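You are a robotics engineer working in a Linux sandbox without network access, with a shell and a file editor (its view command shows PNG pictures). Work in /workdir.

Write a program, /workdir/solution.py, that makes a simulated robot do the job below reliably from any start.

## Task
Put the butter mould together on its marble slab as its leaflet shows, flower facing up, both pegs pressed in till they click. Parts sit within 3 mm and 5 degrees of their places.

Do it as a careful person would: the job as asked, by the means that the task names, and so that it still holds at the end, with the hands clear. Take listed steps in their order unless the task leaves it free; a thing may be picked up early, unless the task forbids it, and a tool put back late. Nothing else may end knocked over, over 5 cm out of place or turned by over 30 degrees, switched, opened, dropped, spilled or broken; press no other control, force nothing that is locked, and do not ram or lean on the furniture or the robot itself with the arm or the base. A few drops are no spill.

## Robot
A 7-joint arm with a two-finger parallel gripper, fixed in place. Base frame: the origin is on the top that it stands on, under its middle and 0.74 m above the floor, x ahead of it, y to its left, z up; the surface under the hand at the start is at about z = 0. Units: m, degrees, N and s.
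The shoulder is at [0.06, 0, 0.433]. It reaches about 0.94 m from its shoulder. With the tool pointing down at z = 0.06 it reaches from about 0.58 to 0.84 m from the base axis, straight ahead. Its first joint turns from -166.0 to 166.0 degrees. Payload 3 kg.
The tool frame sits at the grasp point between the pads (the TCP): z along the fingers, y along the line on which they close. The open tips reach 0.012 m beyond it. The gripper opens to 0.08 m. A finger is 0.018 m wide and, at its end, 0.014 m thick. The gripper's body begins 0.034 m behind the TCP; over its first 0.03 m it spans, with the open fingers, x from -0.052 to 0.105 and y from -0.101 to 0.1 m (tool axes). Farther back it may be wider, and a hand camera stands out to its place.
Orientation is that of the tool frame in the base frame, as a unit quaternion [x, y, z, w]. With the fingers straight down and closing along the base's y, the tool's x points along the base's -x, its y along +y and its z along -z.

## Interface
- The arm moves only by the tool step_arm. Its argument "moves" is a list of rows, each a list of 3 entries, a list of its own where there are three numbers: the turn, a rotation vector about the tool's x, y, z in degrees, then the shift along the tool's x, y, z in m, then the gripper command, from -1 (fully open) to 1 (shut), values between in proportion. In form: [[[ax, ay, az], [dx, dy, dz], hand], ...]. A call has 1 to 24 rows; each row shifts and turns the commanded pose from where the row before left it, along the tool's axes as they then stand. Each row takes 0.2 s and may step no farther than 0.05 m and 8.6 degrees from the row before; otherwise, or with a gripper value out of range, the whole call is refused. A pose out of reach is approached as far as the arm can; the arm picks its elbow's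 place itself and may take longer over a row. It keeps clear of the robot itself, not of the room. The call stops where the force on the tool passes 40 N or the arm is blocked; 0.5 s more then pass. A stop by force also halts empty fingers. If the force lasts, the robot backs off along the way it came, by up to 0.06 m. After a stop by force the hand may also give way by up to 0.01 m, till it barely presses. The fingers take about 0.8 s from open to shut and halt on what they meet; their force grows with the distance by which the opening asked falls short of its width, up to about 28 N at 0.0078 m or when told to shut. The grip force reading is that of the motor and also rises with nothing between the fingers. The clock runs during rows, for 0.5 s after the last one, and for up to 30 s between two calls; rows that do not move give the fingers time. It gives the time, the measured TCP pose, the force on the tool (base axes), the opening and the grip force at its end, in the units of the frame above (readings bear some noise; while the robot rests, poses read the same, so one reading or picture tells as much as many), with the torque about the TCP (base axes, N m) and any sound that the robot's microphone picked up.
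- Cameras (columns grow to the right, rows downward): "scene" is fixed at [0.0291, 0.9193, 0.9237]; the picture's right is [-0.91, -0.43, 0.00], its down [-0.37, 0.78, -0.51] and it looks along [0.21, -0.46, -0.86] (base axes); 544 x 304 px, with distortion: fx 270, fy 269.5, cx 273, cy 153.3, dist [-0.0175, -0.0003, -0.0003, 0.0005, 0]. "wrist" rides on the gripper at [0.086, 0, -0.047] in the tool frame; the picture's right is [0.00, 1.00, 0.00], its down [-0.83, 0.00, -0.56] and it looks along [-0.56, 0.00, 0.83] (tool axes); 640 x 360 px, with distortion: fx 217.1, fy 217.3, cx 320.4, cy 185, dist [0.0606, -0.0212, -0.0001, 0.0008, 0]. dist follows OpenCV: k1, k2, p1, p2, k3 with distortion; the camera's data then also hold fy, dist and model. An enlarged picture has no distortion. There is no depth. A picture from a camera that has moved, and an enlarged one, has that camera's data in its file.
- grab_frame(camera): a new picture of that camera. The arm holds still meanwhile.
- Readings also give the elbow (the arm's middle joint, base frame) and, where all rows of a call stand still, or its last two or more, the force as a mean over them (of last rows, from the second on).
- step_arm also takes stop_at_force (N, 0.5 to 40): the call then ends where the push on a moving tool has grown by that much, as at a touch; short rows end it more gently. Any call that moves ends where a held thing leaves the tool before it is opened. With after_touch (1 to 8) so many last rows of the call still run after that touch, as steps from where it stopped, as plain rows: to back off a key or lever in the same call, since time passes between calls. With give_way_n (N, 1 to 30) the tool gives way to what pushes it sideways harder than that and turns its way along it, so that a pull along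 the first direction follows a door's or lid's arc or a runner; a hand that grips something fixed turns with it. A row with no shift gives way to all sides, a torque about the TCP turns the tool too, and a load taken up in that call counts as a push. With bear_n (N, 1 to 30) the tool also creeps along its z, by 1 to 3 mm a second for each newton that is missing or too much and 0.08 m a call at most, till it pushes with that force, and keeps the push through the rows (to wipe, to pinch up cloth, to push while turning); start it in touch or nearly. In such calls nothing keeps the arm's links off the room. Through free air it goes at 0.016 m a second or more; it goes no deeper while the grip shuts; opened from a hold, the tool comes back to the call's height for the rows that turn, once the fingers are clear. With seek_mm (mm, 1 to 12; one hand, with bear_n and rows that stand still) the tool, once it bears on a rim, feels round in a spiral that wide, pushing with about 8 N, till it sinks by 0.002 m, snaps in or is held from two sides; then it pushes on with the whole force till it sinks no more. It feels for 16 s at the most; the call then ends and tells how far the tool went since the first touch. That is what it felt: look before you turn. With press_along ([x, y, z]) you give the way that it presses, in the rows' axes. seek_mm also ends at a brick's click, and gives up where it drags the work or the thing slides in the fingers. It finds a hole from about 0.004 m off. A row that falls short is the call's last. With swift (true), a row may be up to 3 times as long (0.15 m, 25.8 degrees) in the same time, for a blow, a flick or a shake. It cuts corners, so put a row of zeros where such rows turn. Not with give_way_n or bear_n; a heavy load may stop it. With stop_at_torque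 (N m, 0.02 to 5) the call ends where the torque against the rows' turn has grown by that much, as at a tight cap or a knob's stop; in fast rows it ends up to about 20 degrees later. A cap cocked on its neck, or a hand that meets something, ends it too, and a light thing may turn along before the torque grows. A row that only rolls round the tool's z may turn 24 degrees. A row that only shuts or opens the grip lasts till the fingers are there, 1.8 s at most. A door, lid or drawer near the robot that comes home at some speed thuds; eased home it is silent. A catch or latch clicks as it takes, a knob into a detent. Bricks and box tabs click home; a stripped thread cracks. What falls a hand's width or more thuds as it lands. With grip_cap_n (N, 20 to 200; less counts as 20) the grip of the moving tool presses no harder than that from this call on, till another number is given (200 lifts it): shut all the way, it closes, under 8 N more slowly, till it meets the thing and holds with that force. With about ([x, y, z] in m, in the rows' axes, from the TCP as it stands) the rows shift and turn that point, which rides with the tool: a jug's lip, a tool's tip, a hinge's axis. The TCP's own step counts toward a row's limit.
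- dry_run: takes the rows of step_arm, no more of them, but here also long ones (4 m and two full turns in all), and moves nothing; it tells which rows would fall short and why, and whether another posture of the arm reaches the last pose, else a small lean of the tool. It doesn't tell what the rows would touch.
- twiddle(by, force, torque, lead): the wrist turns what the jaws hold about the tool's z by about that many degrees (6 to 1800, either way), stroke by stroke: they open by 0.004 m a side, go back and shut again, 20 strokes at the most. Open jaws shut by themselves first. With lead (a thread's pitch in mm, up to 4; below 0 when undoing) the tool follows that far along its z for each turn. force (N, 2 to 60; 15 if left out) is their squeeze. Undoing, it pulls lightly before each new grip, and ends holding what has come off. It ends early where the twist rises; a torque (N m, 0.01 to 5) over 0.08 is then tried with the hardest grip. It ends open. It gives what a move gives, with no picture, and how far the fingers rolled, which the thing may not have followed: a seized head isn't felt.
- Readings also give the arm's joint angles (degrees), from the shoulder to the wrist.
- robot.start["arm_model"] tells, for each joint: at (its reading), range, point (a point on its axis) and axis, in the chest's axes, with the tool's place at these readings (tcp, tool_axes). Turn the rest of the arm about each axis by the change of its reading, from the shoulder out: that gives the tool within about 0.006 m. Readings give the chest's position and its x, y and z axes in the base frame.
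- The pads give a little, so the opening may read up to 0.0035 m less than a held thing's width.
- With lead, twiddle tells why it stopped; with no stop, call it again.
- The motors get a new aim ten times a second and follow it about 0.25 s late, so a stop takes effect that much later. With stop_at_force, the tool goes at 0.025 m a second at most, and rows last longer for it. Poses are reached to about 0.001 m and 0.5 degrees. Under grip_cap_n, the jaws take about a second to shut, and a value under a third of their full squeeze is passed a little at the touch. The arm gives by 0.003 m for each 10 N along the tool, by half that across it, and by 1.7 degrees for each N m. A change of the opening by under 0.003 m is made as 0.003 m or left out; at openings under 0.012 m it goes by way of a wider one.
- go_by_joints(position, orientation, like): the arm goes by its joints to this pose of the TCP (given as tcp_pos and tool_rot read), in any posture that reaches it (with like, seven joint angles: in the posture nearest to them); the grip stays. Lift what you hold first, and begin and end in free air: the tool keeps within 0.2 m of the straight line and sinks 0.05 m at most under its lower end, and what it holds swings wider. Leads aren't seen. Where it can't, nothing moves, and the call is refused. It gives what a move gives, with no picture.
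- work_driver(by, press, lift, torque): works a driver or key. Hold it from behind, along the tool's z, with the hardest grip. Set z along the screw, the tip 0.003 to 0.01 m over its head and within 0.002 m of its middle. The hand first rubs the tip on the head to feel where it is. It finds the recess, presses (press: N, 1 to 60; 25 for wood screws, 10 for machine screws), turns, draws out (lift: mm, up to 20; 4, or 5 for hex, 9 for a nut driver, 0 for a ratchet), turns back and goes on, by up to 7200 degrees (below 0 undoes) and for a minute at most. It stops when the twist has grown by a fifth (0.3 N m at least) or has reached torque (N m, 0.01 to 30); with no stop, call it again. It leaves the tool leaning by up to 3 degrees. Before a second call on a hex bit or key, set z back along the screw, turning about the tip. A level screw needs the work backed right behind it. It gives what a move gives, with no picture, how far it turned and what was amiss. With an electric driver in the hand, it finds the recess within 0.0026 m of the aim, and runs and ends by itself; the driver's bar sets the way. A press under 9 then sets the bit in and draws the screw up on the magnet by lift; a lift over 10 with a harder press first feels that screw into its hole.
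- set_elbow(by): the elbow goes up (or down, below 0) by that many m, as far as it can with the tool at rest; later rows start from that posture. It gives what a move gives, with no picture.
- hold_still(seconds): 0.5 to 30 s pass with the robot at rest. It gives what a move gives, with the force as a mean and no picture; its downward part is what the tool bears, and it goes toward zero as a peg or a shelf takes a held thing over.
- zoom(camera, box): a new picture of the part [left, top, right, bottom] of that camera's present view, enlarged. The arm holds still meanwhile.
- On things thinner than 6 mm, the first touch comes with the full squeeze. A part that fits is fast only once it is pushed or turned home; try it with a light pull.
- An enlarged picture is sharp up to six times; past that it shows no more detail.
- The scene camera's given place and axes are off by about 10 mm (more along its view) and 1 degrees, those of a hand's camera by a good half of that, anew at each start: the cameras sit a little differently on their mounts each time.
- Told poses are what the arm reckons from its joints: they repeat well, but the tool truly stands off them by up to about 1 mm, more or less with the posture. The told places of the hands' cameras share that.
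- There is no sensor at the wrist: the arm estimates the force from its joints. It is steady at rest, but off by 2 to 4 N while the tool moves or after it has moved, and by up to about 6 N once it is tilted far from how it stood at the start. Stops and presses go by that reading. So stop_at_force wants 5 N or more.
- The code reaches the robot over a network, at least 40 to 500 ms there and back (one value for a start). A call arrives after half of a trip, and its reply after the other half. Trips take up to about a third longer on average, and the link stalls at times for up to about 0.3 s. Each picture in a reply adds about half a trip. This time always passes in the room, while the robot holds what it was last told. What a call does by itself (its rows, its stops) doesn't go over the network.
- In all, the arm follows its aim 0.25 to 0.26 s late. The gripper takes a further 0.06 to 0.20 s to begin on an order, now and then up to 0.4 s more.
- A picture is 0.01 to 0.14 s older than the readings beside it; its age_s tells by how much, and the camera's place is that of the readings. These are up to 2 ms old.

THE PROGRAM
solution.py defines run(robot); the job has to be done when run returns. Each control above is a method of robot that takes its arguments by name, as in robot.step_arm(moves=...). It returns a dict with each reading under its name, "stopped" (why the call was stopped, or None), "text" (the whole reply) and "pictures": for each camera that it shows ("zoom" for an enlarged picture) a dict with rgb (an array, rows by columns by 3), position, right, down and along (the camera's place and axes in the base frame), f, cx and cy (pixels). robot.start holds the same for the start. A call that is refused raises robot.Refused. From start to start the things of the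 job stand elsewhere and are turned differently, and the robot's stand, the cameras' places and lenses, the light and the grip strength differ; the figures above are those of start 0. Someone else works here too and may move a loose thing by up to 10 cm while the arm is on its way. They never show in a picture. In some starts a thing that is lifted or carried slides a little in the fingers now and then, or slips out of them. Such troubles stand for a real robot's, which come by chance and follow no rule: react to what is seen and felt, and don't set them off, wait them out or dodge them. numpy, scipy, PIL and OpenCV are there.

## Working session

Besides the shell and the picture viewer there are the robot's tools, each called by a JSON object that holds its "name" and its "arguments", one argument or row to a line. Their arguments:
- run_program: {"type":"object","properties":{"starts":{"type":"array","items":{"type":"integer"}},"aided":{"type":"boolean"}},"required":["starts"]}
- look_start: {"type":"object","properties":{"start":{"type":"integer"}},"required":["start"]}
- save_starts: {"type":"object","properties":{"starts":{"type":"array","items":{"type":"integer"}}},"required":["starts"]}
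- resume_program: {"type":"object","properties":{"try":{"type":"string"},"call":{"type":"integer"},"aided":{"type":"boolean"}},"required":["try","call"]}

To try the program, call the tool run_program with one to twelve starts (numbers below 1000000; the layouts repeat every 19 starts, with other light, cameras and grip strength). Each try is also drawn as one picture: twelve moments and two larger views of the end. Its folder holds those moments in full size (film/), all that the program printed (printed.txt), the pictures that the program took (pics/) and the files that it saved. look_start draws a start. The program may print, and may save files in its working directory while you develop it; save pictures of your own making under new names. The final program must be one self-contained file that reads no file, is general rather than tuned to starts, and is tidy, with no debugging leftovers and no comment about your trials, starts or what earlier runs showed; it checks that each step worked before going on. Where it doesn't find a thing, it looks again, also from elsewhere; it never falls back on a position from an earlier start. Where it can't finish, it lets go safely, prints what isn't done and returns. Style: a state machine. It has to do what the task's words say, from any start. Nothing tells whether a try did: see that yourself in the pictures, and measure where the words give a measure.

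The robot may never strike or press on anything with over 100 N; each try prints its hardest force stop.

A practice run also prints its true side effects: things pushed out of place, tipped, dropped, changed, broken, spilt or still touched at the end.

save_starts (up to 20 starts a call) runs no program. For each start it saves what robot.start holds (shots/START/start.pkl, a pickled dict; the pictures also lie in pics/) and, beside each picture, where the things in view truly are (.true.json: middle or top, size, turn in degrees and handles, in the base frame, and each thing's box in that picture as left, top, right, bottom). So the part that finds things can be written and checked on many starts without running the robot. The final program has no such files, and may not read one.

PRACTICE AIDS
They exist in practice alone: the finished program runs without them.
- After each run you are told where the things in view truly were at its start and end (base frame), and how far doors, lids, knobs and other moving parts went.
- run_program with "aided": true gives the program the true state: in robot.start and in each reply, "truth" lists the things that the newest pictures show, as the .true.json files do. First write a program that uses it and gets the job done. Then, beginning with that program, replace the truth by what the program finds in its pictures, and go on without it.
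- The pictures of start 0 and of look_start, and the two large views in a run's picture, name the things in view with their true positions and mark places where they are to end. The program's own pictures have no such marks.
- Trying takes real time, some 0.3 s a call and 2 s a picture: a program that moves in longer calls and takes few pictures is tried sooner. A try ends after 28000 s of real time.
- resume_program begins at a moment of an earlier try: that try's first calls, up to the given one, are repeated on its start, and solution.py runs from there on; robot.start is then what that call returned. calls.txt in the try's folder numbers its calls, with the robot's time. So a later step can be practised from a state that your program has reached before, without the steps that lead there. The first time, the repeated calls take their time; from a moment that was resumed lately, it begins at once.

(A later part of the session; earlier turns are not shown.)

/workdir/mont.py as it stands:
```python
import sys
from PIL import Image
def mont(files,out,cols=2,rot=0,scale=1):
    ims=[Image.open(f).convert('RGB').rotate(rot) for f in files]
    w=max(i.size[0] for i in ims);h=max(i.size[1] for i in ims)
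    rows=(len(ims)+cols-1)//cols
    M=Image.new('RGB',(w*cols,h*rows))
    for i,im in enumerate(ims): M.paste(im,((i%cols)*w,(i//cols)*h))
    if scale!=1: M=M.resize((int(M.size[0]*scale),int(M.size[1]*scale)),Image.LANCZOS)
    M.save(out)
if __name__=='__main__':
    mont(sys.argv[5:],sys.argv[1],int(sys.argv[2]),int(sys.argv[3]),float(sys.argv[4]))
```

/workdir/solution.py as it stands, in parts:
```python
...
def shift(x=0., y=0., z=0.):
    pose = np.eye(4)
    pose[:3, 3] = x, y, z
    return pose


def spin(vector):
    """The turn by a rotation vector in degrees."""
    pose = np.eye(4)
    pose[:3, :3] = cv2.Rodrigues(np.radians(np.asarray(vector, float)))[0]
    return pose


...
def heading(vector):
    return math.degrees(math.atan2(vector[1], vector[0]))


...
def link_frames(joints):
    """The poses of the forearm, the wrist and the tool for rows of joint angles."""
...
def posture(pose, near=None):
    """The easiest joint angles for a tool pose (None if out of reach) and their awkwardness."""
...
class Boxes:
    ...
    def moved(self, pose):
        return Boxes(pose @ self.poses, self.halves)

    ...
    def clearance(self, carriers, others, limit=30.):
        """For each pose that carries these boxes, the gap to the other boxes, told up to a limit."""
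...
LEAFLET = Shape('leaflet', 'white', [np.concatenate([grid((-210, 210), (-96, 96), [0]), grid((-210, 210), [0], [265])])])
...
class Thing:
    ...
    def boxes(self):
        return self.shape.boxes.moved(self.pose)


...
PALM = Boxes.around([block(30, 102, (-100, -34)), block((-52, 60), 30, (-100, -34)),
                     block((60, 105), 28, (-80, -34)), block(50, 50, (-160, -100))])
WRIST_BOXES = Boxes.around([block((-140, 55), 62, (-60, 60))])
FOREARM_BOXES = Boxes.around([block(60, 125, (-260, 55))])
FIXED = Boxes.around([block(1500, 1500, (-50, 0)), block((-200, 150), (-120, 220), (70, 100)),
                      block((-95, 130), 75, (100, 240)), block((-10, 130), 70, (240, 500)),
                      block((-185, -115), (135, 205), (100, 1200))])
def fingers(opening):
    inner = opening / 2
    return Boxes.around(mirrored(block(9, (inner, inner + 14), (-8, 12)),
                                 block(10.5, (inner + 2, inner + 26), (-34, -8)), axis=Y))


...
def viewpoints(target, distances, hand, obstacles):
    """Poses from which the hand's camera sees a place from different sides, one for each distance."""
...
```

{"name": "run_program", "arguments": {
  "starts": [0,1,4,7,9,13,14,18],
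  "aided": true
}}

```text
start 0: the program ran to its end; ended at 104 s after 68 calls; force stops 0; side effects: none; picture: runs/019_start0/film.png
truly, at the start (base frame, m): grooved marble slab middle [0.262, 0.477, 0.012], turned -96.0 degrees; long mould board middle [0.296, 0.751, 0.047], turned -97.0 degrees; short mould board middle [0.243, 0.813, 0.043], turned -97.0 degrees; walnut yoke middle [0.28, 0.18, 0.022], turned -90.0 degrees; long mould board middle [0.356, 0.744, 0.047], turned 83.0 degrees; short mould board middle [0.23, 0.704, 0.043], turned -97.0 degrees; walnut yoke middle [0.304, 0.099, 0.018], turned -160.0 degrees; carved flower print middle [0.26, 0.277, 0.015], turned -90.0 degrees; butter plunger middle [0.355, 0.277, 0.054], turned -90.0 degrees; boxwood peg middle [0.37, 0.18, 0.06], turned 180.0 degrees; boxwood peg middle [0.37, 0.13, 0.06], turned 180.0 degrees; teal swim shorts middle [0.545, 0.029, 0.031], its own corners (two of the hem, then the upper outer ends) [[0.502, 0.061, 0.001], [0.532, -0.051, 0.001], [0.578, -0.013, 0.004], [0.599, 0.022, 0.001]], the middle of its top edge [0.655, 0.006, 0.02], 24% lying open; butter mould leaflet middle [0.542, 0.503, 0.133], turned -93.0 degrees; mould parts board middle [0.31, 0.225, 0.017], turned -90.0 degrees
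truly, at the end (base frame, m): grooved marble slab middle [0.262, 0.477, 0.012], turned -96.0 degrees; long mould board middle [0.296, 0.751, 0.047], turned -97.0 degrees; short mould board middle [0.243, 0.813, 0.043], turned -97.0 degrees; walnut yoke middle [0.28, 0.18, 0.022], turned -90.0 degrees; long mould board middle [0.356, 0.744, 0.047], turned 83.0 degrees; short mould board middle [0.23, 0.704, 0.043], turned -97.0 degrees; walnut yoke middle [0.304, 0.099, 0.018], turned -160.0 degrees; carved flower print middle [0.26, 0.277, 0.015], turned -90.0 degrees; butter plunger middle [0.355, 0.277, 0.054], turned -90.0 degrees; boxwood peg middle [0.37, 0.18, 0.06], turned 180.0 degrees; boxwood peg middle [0.37, 0.13, 0.06], turned 180.0 degrees; mould parts board middle [0.31, 0.225, 0.017], turned -90.0 degrees
16 [(358, 640, 3), (358, 640, 3)] [ 0.6 -0.6  0.1]

start 1: the program crashed; ended at 52 s after 36 calls; force stops 0; side effects: none; picture: runs/019_start1/film.png
truly, at the start (base frame, m): grooved marble slab middle [0.253, 0.133, 0.012], turned -87.0 degrees; long mould board middle [0.242, 0.396, 0.047], turned -92.0 degrees; short mould board middle [0.184, 0.453, 0.043], turned -92.0 degrees; walnut yoke middle [0.219, -0.163, 0.022], turned -90.0 degrees; long mould board middle [0.302, 0.395, 0.047], turned 88.0 degrees; short mould board middle [0.181, 0.343, 0.043], turned -92.0 degrees; walnut yoke middle [0.219, -0.213, 0.022], turned -90.0 degrees; carved flower print middle [0.199, -0.066, 0.015], turned -90.0 degrees; butter plunger middle [0.294, -0.066, 0.054], turned -90.0 degrees; boxwood peg middle [0.309, -0.163, 0.06], turned -180.0 degrees; boxwood peg middle [0.309, -0.213, 0.06], turned -180.0 degrees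; mould board rack middle [0.242, 0.396, 0.009], turned -92.0 degrees; butter mould leaflet middle [0.486, 0.121, 0.133], turned -89.0 degrees
truly, at the end (base frame, m): grooved marble slab middle [0.253, 0.133, 0.012], turned -87.0 degrees; long mould board middle [0.242, 0.396, 0.047], turned -92.0 degrees; short mould board middle [0.184, 0.453, 0.043], turned -92.0 degrees; walnut yoke middle [0.219, -0.163, 0.022], turned -90.0 degrees; long mould board middle [0.302, 0.395, 0.047], turned 88.0 degrees; short mould board middle [0.181, 0.343, 0.043], turned -92.0 degrees; walnut yoke middle [0.219, -0.213, 0.022], turned -90.0 degrees; carved flower print middle [0.199, -0.066, 0.015], turned -90.0 degrees; butter plunger middle [0.294, -0.066, 0.054], turned -90.0 degrees; boxwood peg middle [0.309, -0.163, 0.06], turned -180.0 degrees; boxwood peg middle [0.309, -0.213, 0.06], turned -180.0 degrees; butter mould leaflet middle [0.486, 0.121, 0.133], turned -89.0 degrees; mould board rack middle [0.242, 0.396, 0.009], turned -92.0 degrees; mould parts board middle [0.249, -0.118, 0.017], turned -90.0 degrees
not reach [217.3 194.8 203.9]
Traceback (most recent call last):
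  File "solution.py", line 650, in run
    if go(v):
       ~~^^^
  File "solution.py", line 633, in go
    poses,q=route(arm.aim,arm.joints,goal,hand,obstacles,45)
            ~~~~~^^^^^^^^^^^^^^^^^^^^^^^^^^^^^^^^^^^^^^^^^^^
  File "solution.py", line 586, in route
    raise Trouble('there is no clear way for the arm')
<run_path>.Trouble: there is no clear way for the arm

start 4: the program ran to its end; ended at 83 s after 67 calls; force stops 0; side effects: none; picture: runs/019_start4/film.png
truly, at the start (base frame, m): grooved marble slab middle [0.365, -0.059, 0.012], turned 146.0 degrees; long mould board middle [0.527, 0.088, 0.047], turned -135.0 degrees; short mould board middle [0.523, 0.17, 0.043], turned -135.0 degrees; walnut yoke middle [0.113, -0.272, 0.022], turned -132.0 degrees; long mould board middle [0.569, 0.046, 0.047], turned 45.0 degrees; short mould board middle [0.445, 0.092, 0.043], turned -135.0 degrees; walnut yoke middle [0.08, -0.309, 0.022], turned -132.0 degrees; carved flower print middle [0.163, -0.187, 0.015], turned -132.0 degrees; butter plunger middle [0.234, -0.25, 0.054], turned -132.0 degrees; boxwood peg middle [0.18, -0.332, 0.06], turned 138.0 degrees; boxwood peg middle [0.147, -0.37, 0.06], turned 138.0 degrees; mould board rack middle [0.527, 0.088, 0.009], turned -135.0 degrees; butter mould leaflet middle [0.542, -0.225, 0.133], turned -136.0 degrees
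truly, at the end (base frame, m): grooved marble slab middle [0.365, -0.059, 0.012], turned 146.0 degrees; long mould board middle [0.527, 0.088, 0.047], turned -135.0 degrees; short mould board middle [0.523, 0.17, 0.043], turned -135.0 degrees; walnut yoke middle [0.113, -0.272, 0.022], turned -132.0 degrees; long mould board middle [0.569, 0.046, 0.047], turned 45.0 degrees; short mould board middle [0.445, 0.092, 0.043], turned -135.0 degrees; walnut yoke middle [0.08, -0.309, 0.022], turned -132.0 degrees; carved flower print middle [0.163, -0.187, 0.015], turned -132.0 degrees; butter plunger middle [0.234, -0.25, 0.054], turned -132.0 degrees; boxwood peg middle [0.18, -0.332, 0.06], turned 138.0 degrees; boxwood peg middle [0.147, -0.37, 0.06], turned 138.0 degrees; mould parts board middle [0.166, -0.259, 0.017], turned -132.0 degrees; butter mould leaflet middle [0.542, -0.225, 0.133], turned -136.0 degrees; teal swim shorts middle [0.194, -0.577, 0.031], its own corners (two of the hem, then the upper outer ends) [[0.186, -0.524, 0.001], [0.128, -0.624, 0.001], [0.188, -0.63, 0.004], [0.227, -0.62, 0.001]], the middle of its top edge [0.255, -0.671, 0.02], 24% lying open
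16 [(358, 640, 3), (358, 640, 3)] [-0.8 -0.5  0.2]

start 7: the program ran to its end; ended at 115 s after 68 calls; force stops 0; side effects: none; picture: runs/019_start7/film.png
truly, at the start (base frame, m): grooved marble slab middle [0.329, 0.185, 0.012], turned 90.0 degrees; long mould board middle [0.3, 0.461, 0.047], turned -93.0 degrees; short mould board middle [0.243, 0.519, 0.043], turned -93.0 degrees; walnut yoke middle [0.28, -0.12, 0.022], turned -90.0 degrees; long mould board middle [0.36, 0.458, 0.047], turned 87.0 degrees; short mould board middle [0.237, 0.409, 0.043], turned -93.0 degrees; walnut yoke middle [0.28, -0.17, 0.022], turned -90.0 degrees; carved flower print middle [0.26, -0.023, 0.015], turned -90.0 degrees; butter plunger middle [0.399, -0.033, 0.054], turned 92.0 degrees; boxwood peg middle [0.37, -0.12, 0.06], turned 180.0 degrees; boxwood peg middle [0.37, -0.17, 0.06], turned 180.0 degrees; butter mould leaflet middle [0.54, 0.18, 0.133], turned -90.0 degrees; mould board rack middle [0.3, 0.461, 0.009], turned -93.0 degrees
truly, at the end (base frame, m): grooved marble slab middle [0.329, 0.185, 0.012], turned 90.0 degrees; long mould board middle [0.3, 0.461, 0.047], turned -93.0 degrees; short mould board middle [0.243, 0.519, 0.043], turned -93.0 degrees; walnut yoke middle [0.28, -0.12, 0.022], turned -90.0 degrees; long mould board middle [0.36, 0.458, 0.047], turned 87.0 degrees; short mould board middle [0.237, 0.409, 0.043], turned -93.0 degrees; walnut yoke middle [0.28, -0.17, 0.022], turned -90.0 degrees; carved flower print middle [0.26, -0.023, 0.015], turned -90.0 degrees; butter plunger middle [0.399, -0.033, 0.054], turned 92.0 degrees; boxwood peg middle [0.37, -0.12, 0.06], turned 180.0 degrees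; boxwood peg middle [0.37, -0.17, 0.06], turned 180.0 degrees; mould parts board middle [0.31, -0.075, 0.017], turned -90.0 degrees; butter mould leaflet middle [0.54, 0.18, 0.133], turned -90.0 degrees; teal swim shorts middle [0.545, -0.271, 0.031], its own corners (two of the hem, then the upper outer ends) [[0.502, -0.239, 0.001], [0.531, -0.351, 0.001], [0.578, -0.313, 0.004], [0.599, -0.278, 0.001]], the middle of its top edge [0.655, -0.294, 0.02], 24% lying open
16 [(358, 640, 3), (358, 640, 3)] [ 0.6 -1.3  0.2]

start 9: the program crashed; ended at 56 s after 39 calls; force stops 0; side effects: none; picture: runs/019_start9/film.png
truly, at the start (base frame, m): grooved marble slab middle [0.303, -0.123, 0.012], turned 38.0 degrees; long mould board middle [0.495, 0.082, 0.047], turned -130.0 degrees; short mould board middle [0.485, 0.162, 0.043], turned -130.0 degrees; walnut yoke middle [0.078, -0.318, 0.022], turned -135.0 degrees; long mould board middle [0.541, 0.043, 0.047], turned 50.0 degrees; short mould board middle [0.414, 0.078, 0.043], turned -130.0 degrees; walnut yoke middle [0.042, -0.354, 0.022], turned -135.0 degrees; carved flower print middle [0.132, -0.235, 0.015], turned -135.0 degrees; butter plunger middle [0.232, -0.322, 0.054], turned 45.0 degrees; boxwood peg middle [0.141, -0.382, 0.06], turned 135.0 degrees; boxwood peg middle [0.106, -0.417, 0.06], turned 135.0 degrees; mould board rack middle [0.495, 0.082, 0.009], turned -130.0 degrees; yellow t-shirt middle [0.804, 0.029, 0.032], its own corners (two of the hem, then the upper outer ends) [[0.745, 0.082, 0.001], [0.802, 0.037, 0.001], [0.77, -0.075, 0.001], [0.82, 0.122, 0.001]], the middle of its top edge [0.848, -0.046, 0.005], 20% lying open; butter mould leaflet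 middle [0.474, -0.29, 0.133], turned -135.0 degrees
truly, at the end (base frame, m): grooved marble slab middle [0.303, -0.123, 0.012], turned 38.0 degrees; long mould board middle [0.495, 0.082, 0.047], turned -130.0 degrees; short mould board middle [0.485, 0.162, 0.043], turned -130.0 degrees; walnut yoke middle [0.078, -0.318, 0.022], turned -135.0 degrees; long mould board middle [0.541, 0.043, 0.047], turned 50.0 degrees; short mould board middle [0.414, 0.078, 0.043], turned -130.0 degrees; walnut yoke middle [0.042, -0.354, 0.022], turned -135.0 degrees; carved flower print middle [0.132, -0.235, 0.015], turned -135.0 degrees; butter plunger middle [0.232, -0.322, 0.054], turned 45.0 degrees; boxwood peg middle [0.141, -0.382, 0.06], turned 135.0 degrees; boxwood peg middle [0.106, -0.417, 0.06], turned 135.0 degrees; butter mould leaflet middle [0.474, -0.29, 0.133], turned -135.0 degrees; mould parts board middle [0.131, -0.308, 0.017], turned -135.0 degrees; mould board rack middle [0.495, 0.082, 0.009], turned -130.0 degrees
Traceback (most recent call last):
  File "solution.py", line 650, in run
    if go(v):
       ~~^^^
  File "solution.py", line 633, in go
    poses,q=route(arm.aim,arm.joints,goal,hand,obstacles,45)
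            ~~~~~^^^^^^^^^^^^^^^^^^^^^^^^^^^^^^^^^^^^^^^^^^^
  File "solution.py", line 586, in route
    raise Trouble('there is no clear way for the arm')
<run_path>.Trouble: there is no clear way for the arm

start 13: the program crashed; ended at 37 s after 34 calls; force stops 0; side effects: none; picture: runs/019_start13/film.png
truly, at the start (base frame, m): grooved marble slab middle [0.314, -0.124, 0.012], turned -137.0 degrees; long mould board middle [0.491, 0.053, 0.047], turned -135.0 degrees; short mould board middle [0.488, 0.134, 0.043], turned -135.0 degrees; walnut yoke middle [0.078, -0.318, 0.022], turned -135.0 degrees; long mould board middle [0.534, 0.011, 0.047], turned 45.0 degrees; short mould board middle [0.41, 0.057, 0.043], turned -135.0 degrees; walnut yoke middle [0.031, -0.381, 0.018], turned -22.0 degrees; carved flower print middle [0.132, -0.235, 0.015], turned -135.0 degrees; butter plunger middle [0.199, -0.303, 0.054], turned -135.0 degrees; boxwood peg middle [0.141, -0.382, 0.06], turned 135.0 degrees; boxwood peg middle [0.106, -0.417, 0.06], turned 135.0 degrees; butter mould leaflet middle [0.42, -0.34, 0.133], turned -137.0 degrees; mould parts board middle [0.131, -0.308, 0.017], turned -135.0 degrees; mould board rack middle [0.491, 0.053, 0.009], turned -135.0 degrees
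truly, at the end (base frame, m): grooved marble slab middle [0.314, -0.124, 0.012], turned -137.0 degrees; long mould board middle [0.491, 0.053, 0.047], turned -135.0 degrees; short mould board middle [0.488, 0.134, 0.043], turned -135.0 degrees; walnut yoke middle [0.078, -0.318, 0.022], turned -135.0 degrees; long mould board middle [0.534, 0.011, 0.047], turned 45.0 degrees; short mould board middle [0.41, 0.057, 0.043], turned -135.0 degrees; walnut yoke middle [0.031, -0.381, 0.018], turned -22.0 degrees; carved flower print middle [0.132, -0.235, 0.015], turned -135.0 degrees; butter plunger middle [0.199, -0.303, 0.054], turned -135.0 degrees; boxwood peg middle [0.141, -0.382, 0.06], turned 135.0 degrees; boxwood peg middle [0.106, -0.417, 0.06], turned 135.0 degrees; butter mould leaflet middle [0.42, -0.34, 0.133], turned -137.0 degrees; mould board rack middle [0.491, 0.053, 0.009], turned -135.0 degrees; mould parts board middle [0.131, -0.308, 0.017], turned -135.0 degrees
Traceback (most recent call last):
  File "solution.py", line 650, in run
    if go(v):
       ~~^^^
  File "solution.py", line 633, in go
    poses,q=route(arm.aim,arm.joints,goal,hand,obstacles,45)
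            ~~~~~^^^^^^^^^^^^^^^^^^^^^^^^^^^^^^^^^^^^^^^^^^^
  File "solution.py", line 586, in route
    raise Trouble('there is no clear way for the arm')
<run_path>.Trouble: there is no clear way for the arm

start 14: the program ran to its end; ended at 120 s after 70 calls; force stops 0; side effects: none; picture: runs/019_start14/film.png
truly, at the start (base frame, m): grooved marble slab middle [0.28, 0.303, 0.012], turned -5.0 degrees; long mould board middle [0.308, 0.536, 0.047], turned -95.0 degrees; short mould board middle [0.253, 0.596, 0.043], turned -95.0 degrees; walnut yoke middle [0.289, -0.019, 0.022], turned -83.0 degrees; long mould board middle [0.368, 0.53, 0.047], turned 85.0 degrees; short mould board middle [0.243, 0.486, 0.043], turned -95.0 degrees; walnut yoke middle [0.295, -0.068, 0.022], turned -83.0 degrees; carved flower print middle [0.257, 0.075, 0.015], turned -83.0 degrees; butter plunger middle [0.364, 0.143, 0.054], turned -81.0 degrees; boxwood peg middle [0.379, -0.008, 0.06], turned -173.0 degrees; boxwood peg middle [0.385, -0.057, 0.06], turned -173.0 degrees; mould board rack middle [0.308, 0.536, 0.009], turned -95.0 degrees; butter mould leaflet middle [0.54, 0.28, 0.133], turned -90.0 degrees
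truly, at the end (base frame, m): grooved marble slab middle [0.28, 0.303, 0.012], turned -5.0 degrees; long mould board middle [0.308, 0.536, 0.047], turned -95.0 degrees; short mould board middle [0.253, 0.596, 0.043], turned -95.0 degrees; walnut yoke middle [0.289, -0.019, 0.022], turned -83.0 degrees; long mould board middle [0.368, 0.53, 0.047], turned 85.0 degrees; short mould board middle [0.243, 0.486, 0.043], turned -95.0 degrees; walnut yoke middle [0.295, -0.068, 0.022], turned -83.0 degrees; carved flower print middle [0.257, 0.075, 0.015], turned -83.0 degrees; butter plunger middle [0.364, 0.143, 0.054], turned -81.0 degrees; boxwood peg middle [0.379, -0.008, 0.06], turned -173.0 degrees; boxwood peg middle [0.385, -0.057, 0.06], turned -173.0 degrees; mould parts board middle [0.313, 0.03, 0.017], turned -83.0 degrees; butter mould leaflet middle [0.54, 0.28, 0.133], turned -90.0 degrees; teal swim shorts middle [0.545, -0.17, 0.031], its own corners (two of the hem, then the upper outer ends) [[0.502, -0.139, 0.001], [0.532, -0.251, 0.001], [0.578, -0.212, 0.004], [0.599, -0.178, 0.001]], the middle of its top edge [0.655, -0.194, 0.02], 24% lying open
16 [(358, 640, 3), (358, 640, 3)] [-1.   0.6  0. ]

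start 18: the program crashed; ended at 44 s after 35 calls; force stops 0; side effects: none; picture: runs/019_start18/film.png
truly, at the start (base frame, m): grooved marble slab middle [0.279, -0.048, 0.012], turned 124.0 degrees; long mould board middle [0.45, 0.102, 0.047], turned -128.0 degrees; short mould board middle [0.437, 0.182, 0.043], turned -128.0 degrees; walnut yoke middle [0.045, -0.269, 0.022], turned -138.0 degrees; long mould board middle [0.498, 0.065, 0.047], turned 52.0 degrees; short mould board middle [0.369, 0.095, 0.043], turned -128.0 degrees; walnut yoke middle [0.001, -0.31, 0.022], turned 45.0 degrees; carved flower print middle [0.105, -0.19, 0.015], turned -138.0 degrees; butter plunger middle [0.185, -0.27, 0.054], turned -127.0 degrees; boxwood peg middle [0.105, -0.337, 0.06], turned 132.0 degrees; boxwood peg middle [0.068, -0.37, 0.06], turned 132.0 degrees; butter mould leaflet middle [0.417, -0.278, 0.133], turned -136.0 degrees; mould parts board middle [0.099, -0.262, 0.017], turned -138.0 degrees; teal swim shorts middle [0.124, -0.577, 0.031], its own corners (two of the hem, then the upper outer ends) [[0.115, -0.524, 0.001], [0.057, -0.624, 0.001], [0.117, -0.63, 0.004], [0.156, -0.62, 0.001]], the middle of its top edge [0.185, -0.671, 0.02], 24% lying open
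truly, at the end (base frame, m): grooved marble slab middle [0.279, -0.048, 0.012], turned 124.0 degrees; long mould board middle [0.45, 0.102, 0.047], turned -128.0 degrees; short mould board middle [0.437, 0.182, 0.043], turned -128.0 degrees; walnut yoke middle [0.045, -0.269, 0.022], turned -138.0 degrees; long mould board middle [0.498, 0.065, 0.047], turned 52.0 degrees; short mould board middle [0.369, 0.095, 0.043], turned -128.0 degrees; walnut yoke middle [0.001, -0.31, 0.022], turned 45.0 degrees; carved flower print middle [0.105, -0.19, 0.015], turned -138.0 degrees; butter plunger middle [0.185, -0.27, 0.054], turned -127.0 degrees; boxwood peg middle [0.105, -0.337, 0.06], turned 132.0 degrees; boxwood peg middle [0.068, -0.37, 0.06], turned 132.0 degrees; butter mould leaflet middle [0.417, -0.278, 0.133], turned -136.0 degrees; mould board rack middle [0.45, 0.102, 0.009], turned -128.0 degrees; mould parts board middle [0.099, -0.262, 0.017], turned -138.0 degrees
not reach [279.   23.4 203.9]
Traceback (most recent call last):
  File "solution.py", line 650, in run
    if go(v):
       ~~^^^
  File "solution.py", line 633, in go
    poses,q=route(arm.aim,arm.joints,goal,hand,obstacles,45)
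            ~~~~~^^^^^^^^^^^^^^^^^^^^^^^^^^^^^^^^^^^^^^^^^^^
  File "solution.py", line 586, in route
    raise Trouble('there is no clear way for the arm')
<run_path>.Trouble: there is no clear way for the arm
```

```bash
cd /workdir; ls runs; python3 mont.py /tmp/m3.png 3 0 0.85 $(ls runs/018_start3/pics/*.png | grep -v 000_ | head -15)
```

```text
002_start4
003_start7
004_start6
005_start1
006_start6
007_start6
008_start6
009_start6
010_start6
011_start6
012_start6
013_start6
014_start6
015_start6
016_start6
017_start6
018_start0
018_start1
018_start3
018_start4
019_start0
019_start1
019_start13
019_start14
019_start18
019_start4
019_start7
019_start9
```

View /tmp/m3.png

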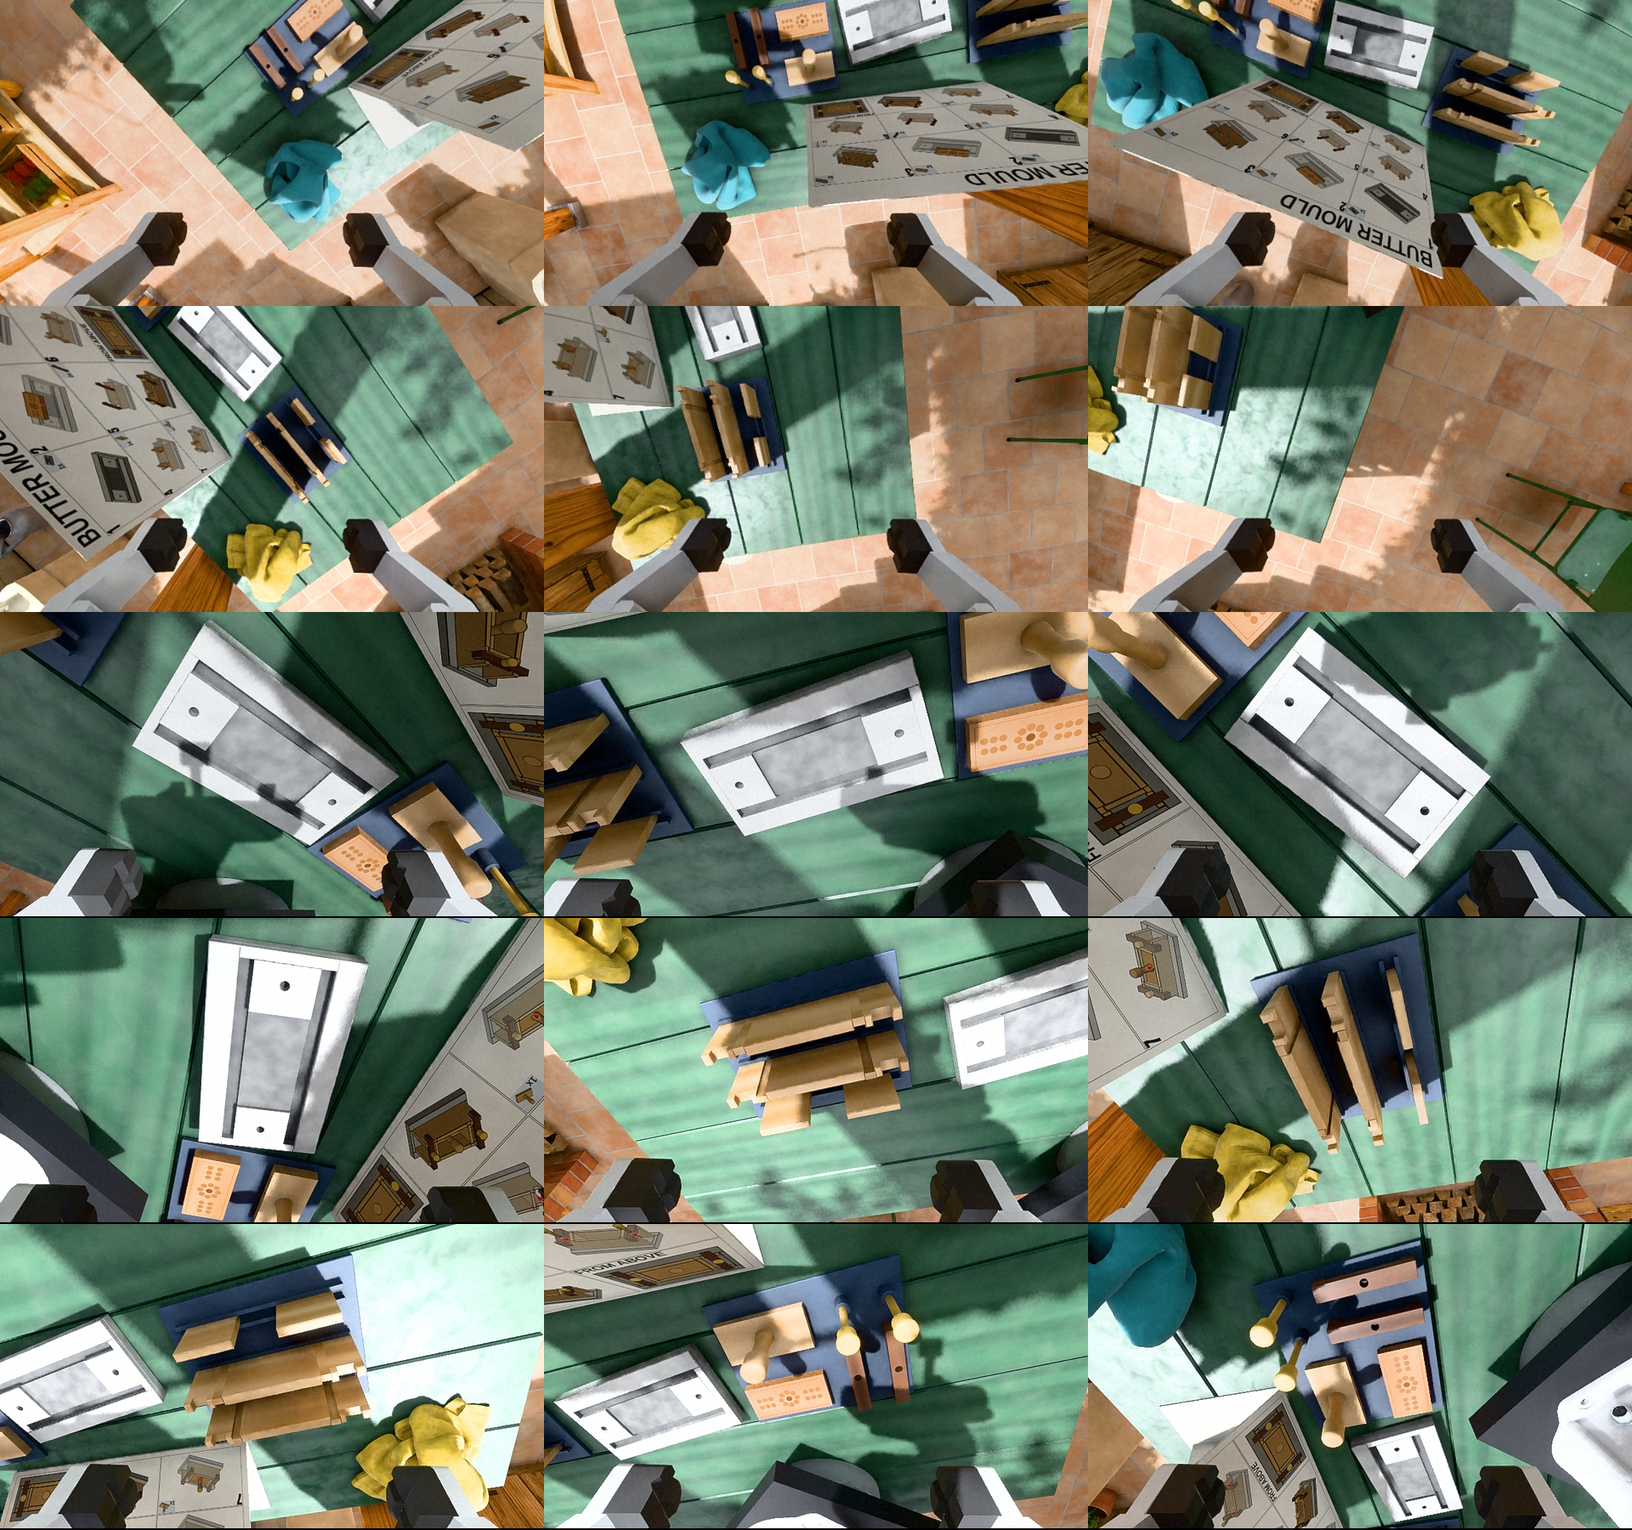

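```bash
cd /workdir; cat > /tmp/t.py <<'E'
import sys; sys.path.insert(0,'/workdir')
from solution import *
hand=PALM+fingers(80)
for sl,lf in (((303,-123),(474,-290,-135)),((279,-48),(417,-278,-136)),((253,133),(486,121,-89))):
    obs=FIXED+LEAFLET.boxes.moved(shift(*lf[:2],0)@spin(lf[2]*Z))
    V=viewpoints(np.array([*sl,20.]),(380,380,280,280),hand,obs)
    for v in V: print(v[:3,3],heading(-v[:3,0]),posture(v))
    for a,b in zip(V,V[1:]):
        q=np.linspace(posture(a)[0],posture(b)[0],9);f,w,t=link_frames(q)
        print(FOREARM_BOXES.clearance(f,obs),WRIST_BOXES.clearance(w,obs),hand.clearance(t,obs),hand.clearance(t,FIXED))
E
python3 /tmp/t.py
```

```text
[ 413.5 -186.8  286.6] 150.0 (array([ -28.5,  -10.7,    0.6,  155.3,    0.2,   35.4, -178. ]), np.float64(2.8266664897652625e-05))
[ 321.5 -112.3  216.1] -150.0 (array([ -34.3,    5.1,  -12. ,  155.9, -133.5,  -21.8, -120. ]), np.float64(1.1847563438773512))
[ 322.7 -134.4  314.7] -30.000000000000036 (array([-25.9, -15. ,  -1.9, 151.5,   0.7,  73.5,   2. ]), np.float64(0.0004862348960934763))
[ 267.3 -184.8  203.9] 59.99999999999999 (array([   8.7,   16.3,  -59.5,  149.1, -147. ,  -26.3,   40. ]), np.float64(2.2587222177726285))
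[30.  30.  30.  30.  30.  30.  30.  28.4 30. ] [30. 30. 30. 30. 30. 30. 30. 30. 30.] [30.  30.  30.  30.  24.6 30.  30.  30.  30. ] [30. 30. 30. 30. 30. 30. 30. 30. 30.]
[30.  29.9 30.  30.  30.  30.  30.  30.  30. ] [30. 30. 30. 30. 30. 30. 30. 30. 30.] [30.  30.  30.  30.  12.6 23.2 30.  30.  30. ] [30. 30. 30. 30. 30. 30. 30. 30. 30.]
[30. 30. 30. 30. 30. 30. 30. 30. 30.] [30. 30. 30. 30. 30. 30. 30. 30. 30.] [30.  30.  30.  28.   4.3 -2.7 21.1 30.  30. ] [30. 30. 30. 30. 30. 30. 30. 30. 30.]
[406.6 -48.  286.6] 180.0 (array([  -8.1,  -19.6,    0.3,  164.1,    0.2,   35.5, -188. ]), np.float64(0.0002095562577854326))
[279.   23.4 203.9] -90.00000000000001 (array([-67.8,  12.7,  85.2, 160.2, 145.2, -22.5, -40. ]), np.float64(1.723975237378181))
[301.8 -48.  314.7] -0.0 (array([ -8.3, -24.3,   0.1, 160. ,  -4.2,  74.1,  -6. ]), np.float64(0.0010549769863689633))
[ 279.  -119.4  203.9] 90.0 (array([  32. ,   14.3,  -70.7,  154.6, -145.7,  -24.4,   20. ]), np.float64(1.9527501136008696))
[30.  30.  30.  28.9 29.4 30.  30.  30.  30. ] [30. 30. 30. 30. 30. 30. 30. 30. 30.] [30. 30. 30. 30. 30. 30. 30. 30. 30.] [30. 30. 30. 30. 30. 30. 30. 30. 30.]
[30. 30. 30. 30. 30. 30. 30. 30. 30.] [30. 30. 30. 30. 30. 30. 30. 30. 30.] [30. 30. 30. 30. 30. 30. 30. 30. 30.] [30. 30. 30. 30. 30. 30. 30. 30. 30.]
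[30. 30. 30. 30. 30. 30. 30. 30. 30.] [30. 30. 30. 30. 30. 30. 30. 30. 30.] [30.  30.  30.  24.5 13.8 18.2 24.4 30.  30. ] [30. 30. 30. 30. 30. 30. 30. 30. 30.]
[363.5 196.8 286.6] -150.0 (array([  30.6,  -17.4,    2.6,  162. ,    1.3,   35.3, -178. ]), np.float64(0.0012910025884896156))
[217.3 194.8 203.9] -59.99999999999999 (array([ -8.9,  14.2,  69.9, 154.4, 146. , -24.4, -28. ]), np.float64(1.959760372455109))
[272.7 144.4 314.7] 29.999999999999996 (array([ 32.4, -22. ,   0.7, 158. ,   1.8,  74. ,   2. ]), np.float64(0.00035019372431544557))
[288.7  71.2 203.9] 119.99999999999999 (array([  81.4,   13.3,  -74.4,  156.4, -146.3,  -23.6,   36. ]), np.float64(1.8635039063058347))
[30.  30.  30.  26.1 29.  30.  30.  30.  30. ] [30. 30. 30. 30. 30. 30. 30. 30. 30.] [30.  30.  30.  28.3 14.  28.8 30.  30.  30. ] [30. 30. 30. 30. 30. 30. 30. 30. 30.]
[30. 30. 30. 30. 30. 30. 30. 30. 30.] [30. 30. 30. 30. 30. 30. 30. 30. 30.] [30. 30. 30. 30. 30. 30. 30. 30. 30.] [30. 30. 30. 30. 30. 30. 30. 30. 30.]
[30. 30. 30. 30. 30. 30. 30. 30. 30.] [30. 30. 30. 30. 30. 30. 30. 30. 30.] [ 30.   30.   30.    8.8 -11.8  -8.2  11.4  30.   30. ] [30. 30. 30. 30. 30. 30. 30. 30. 30.]
```

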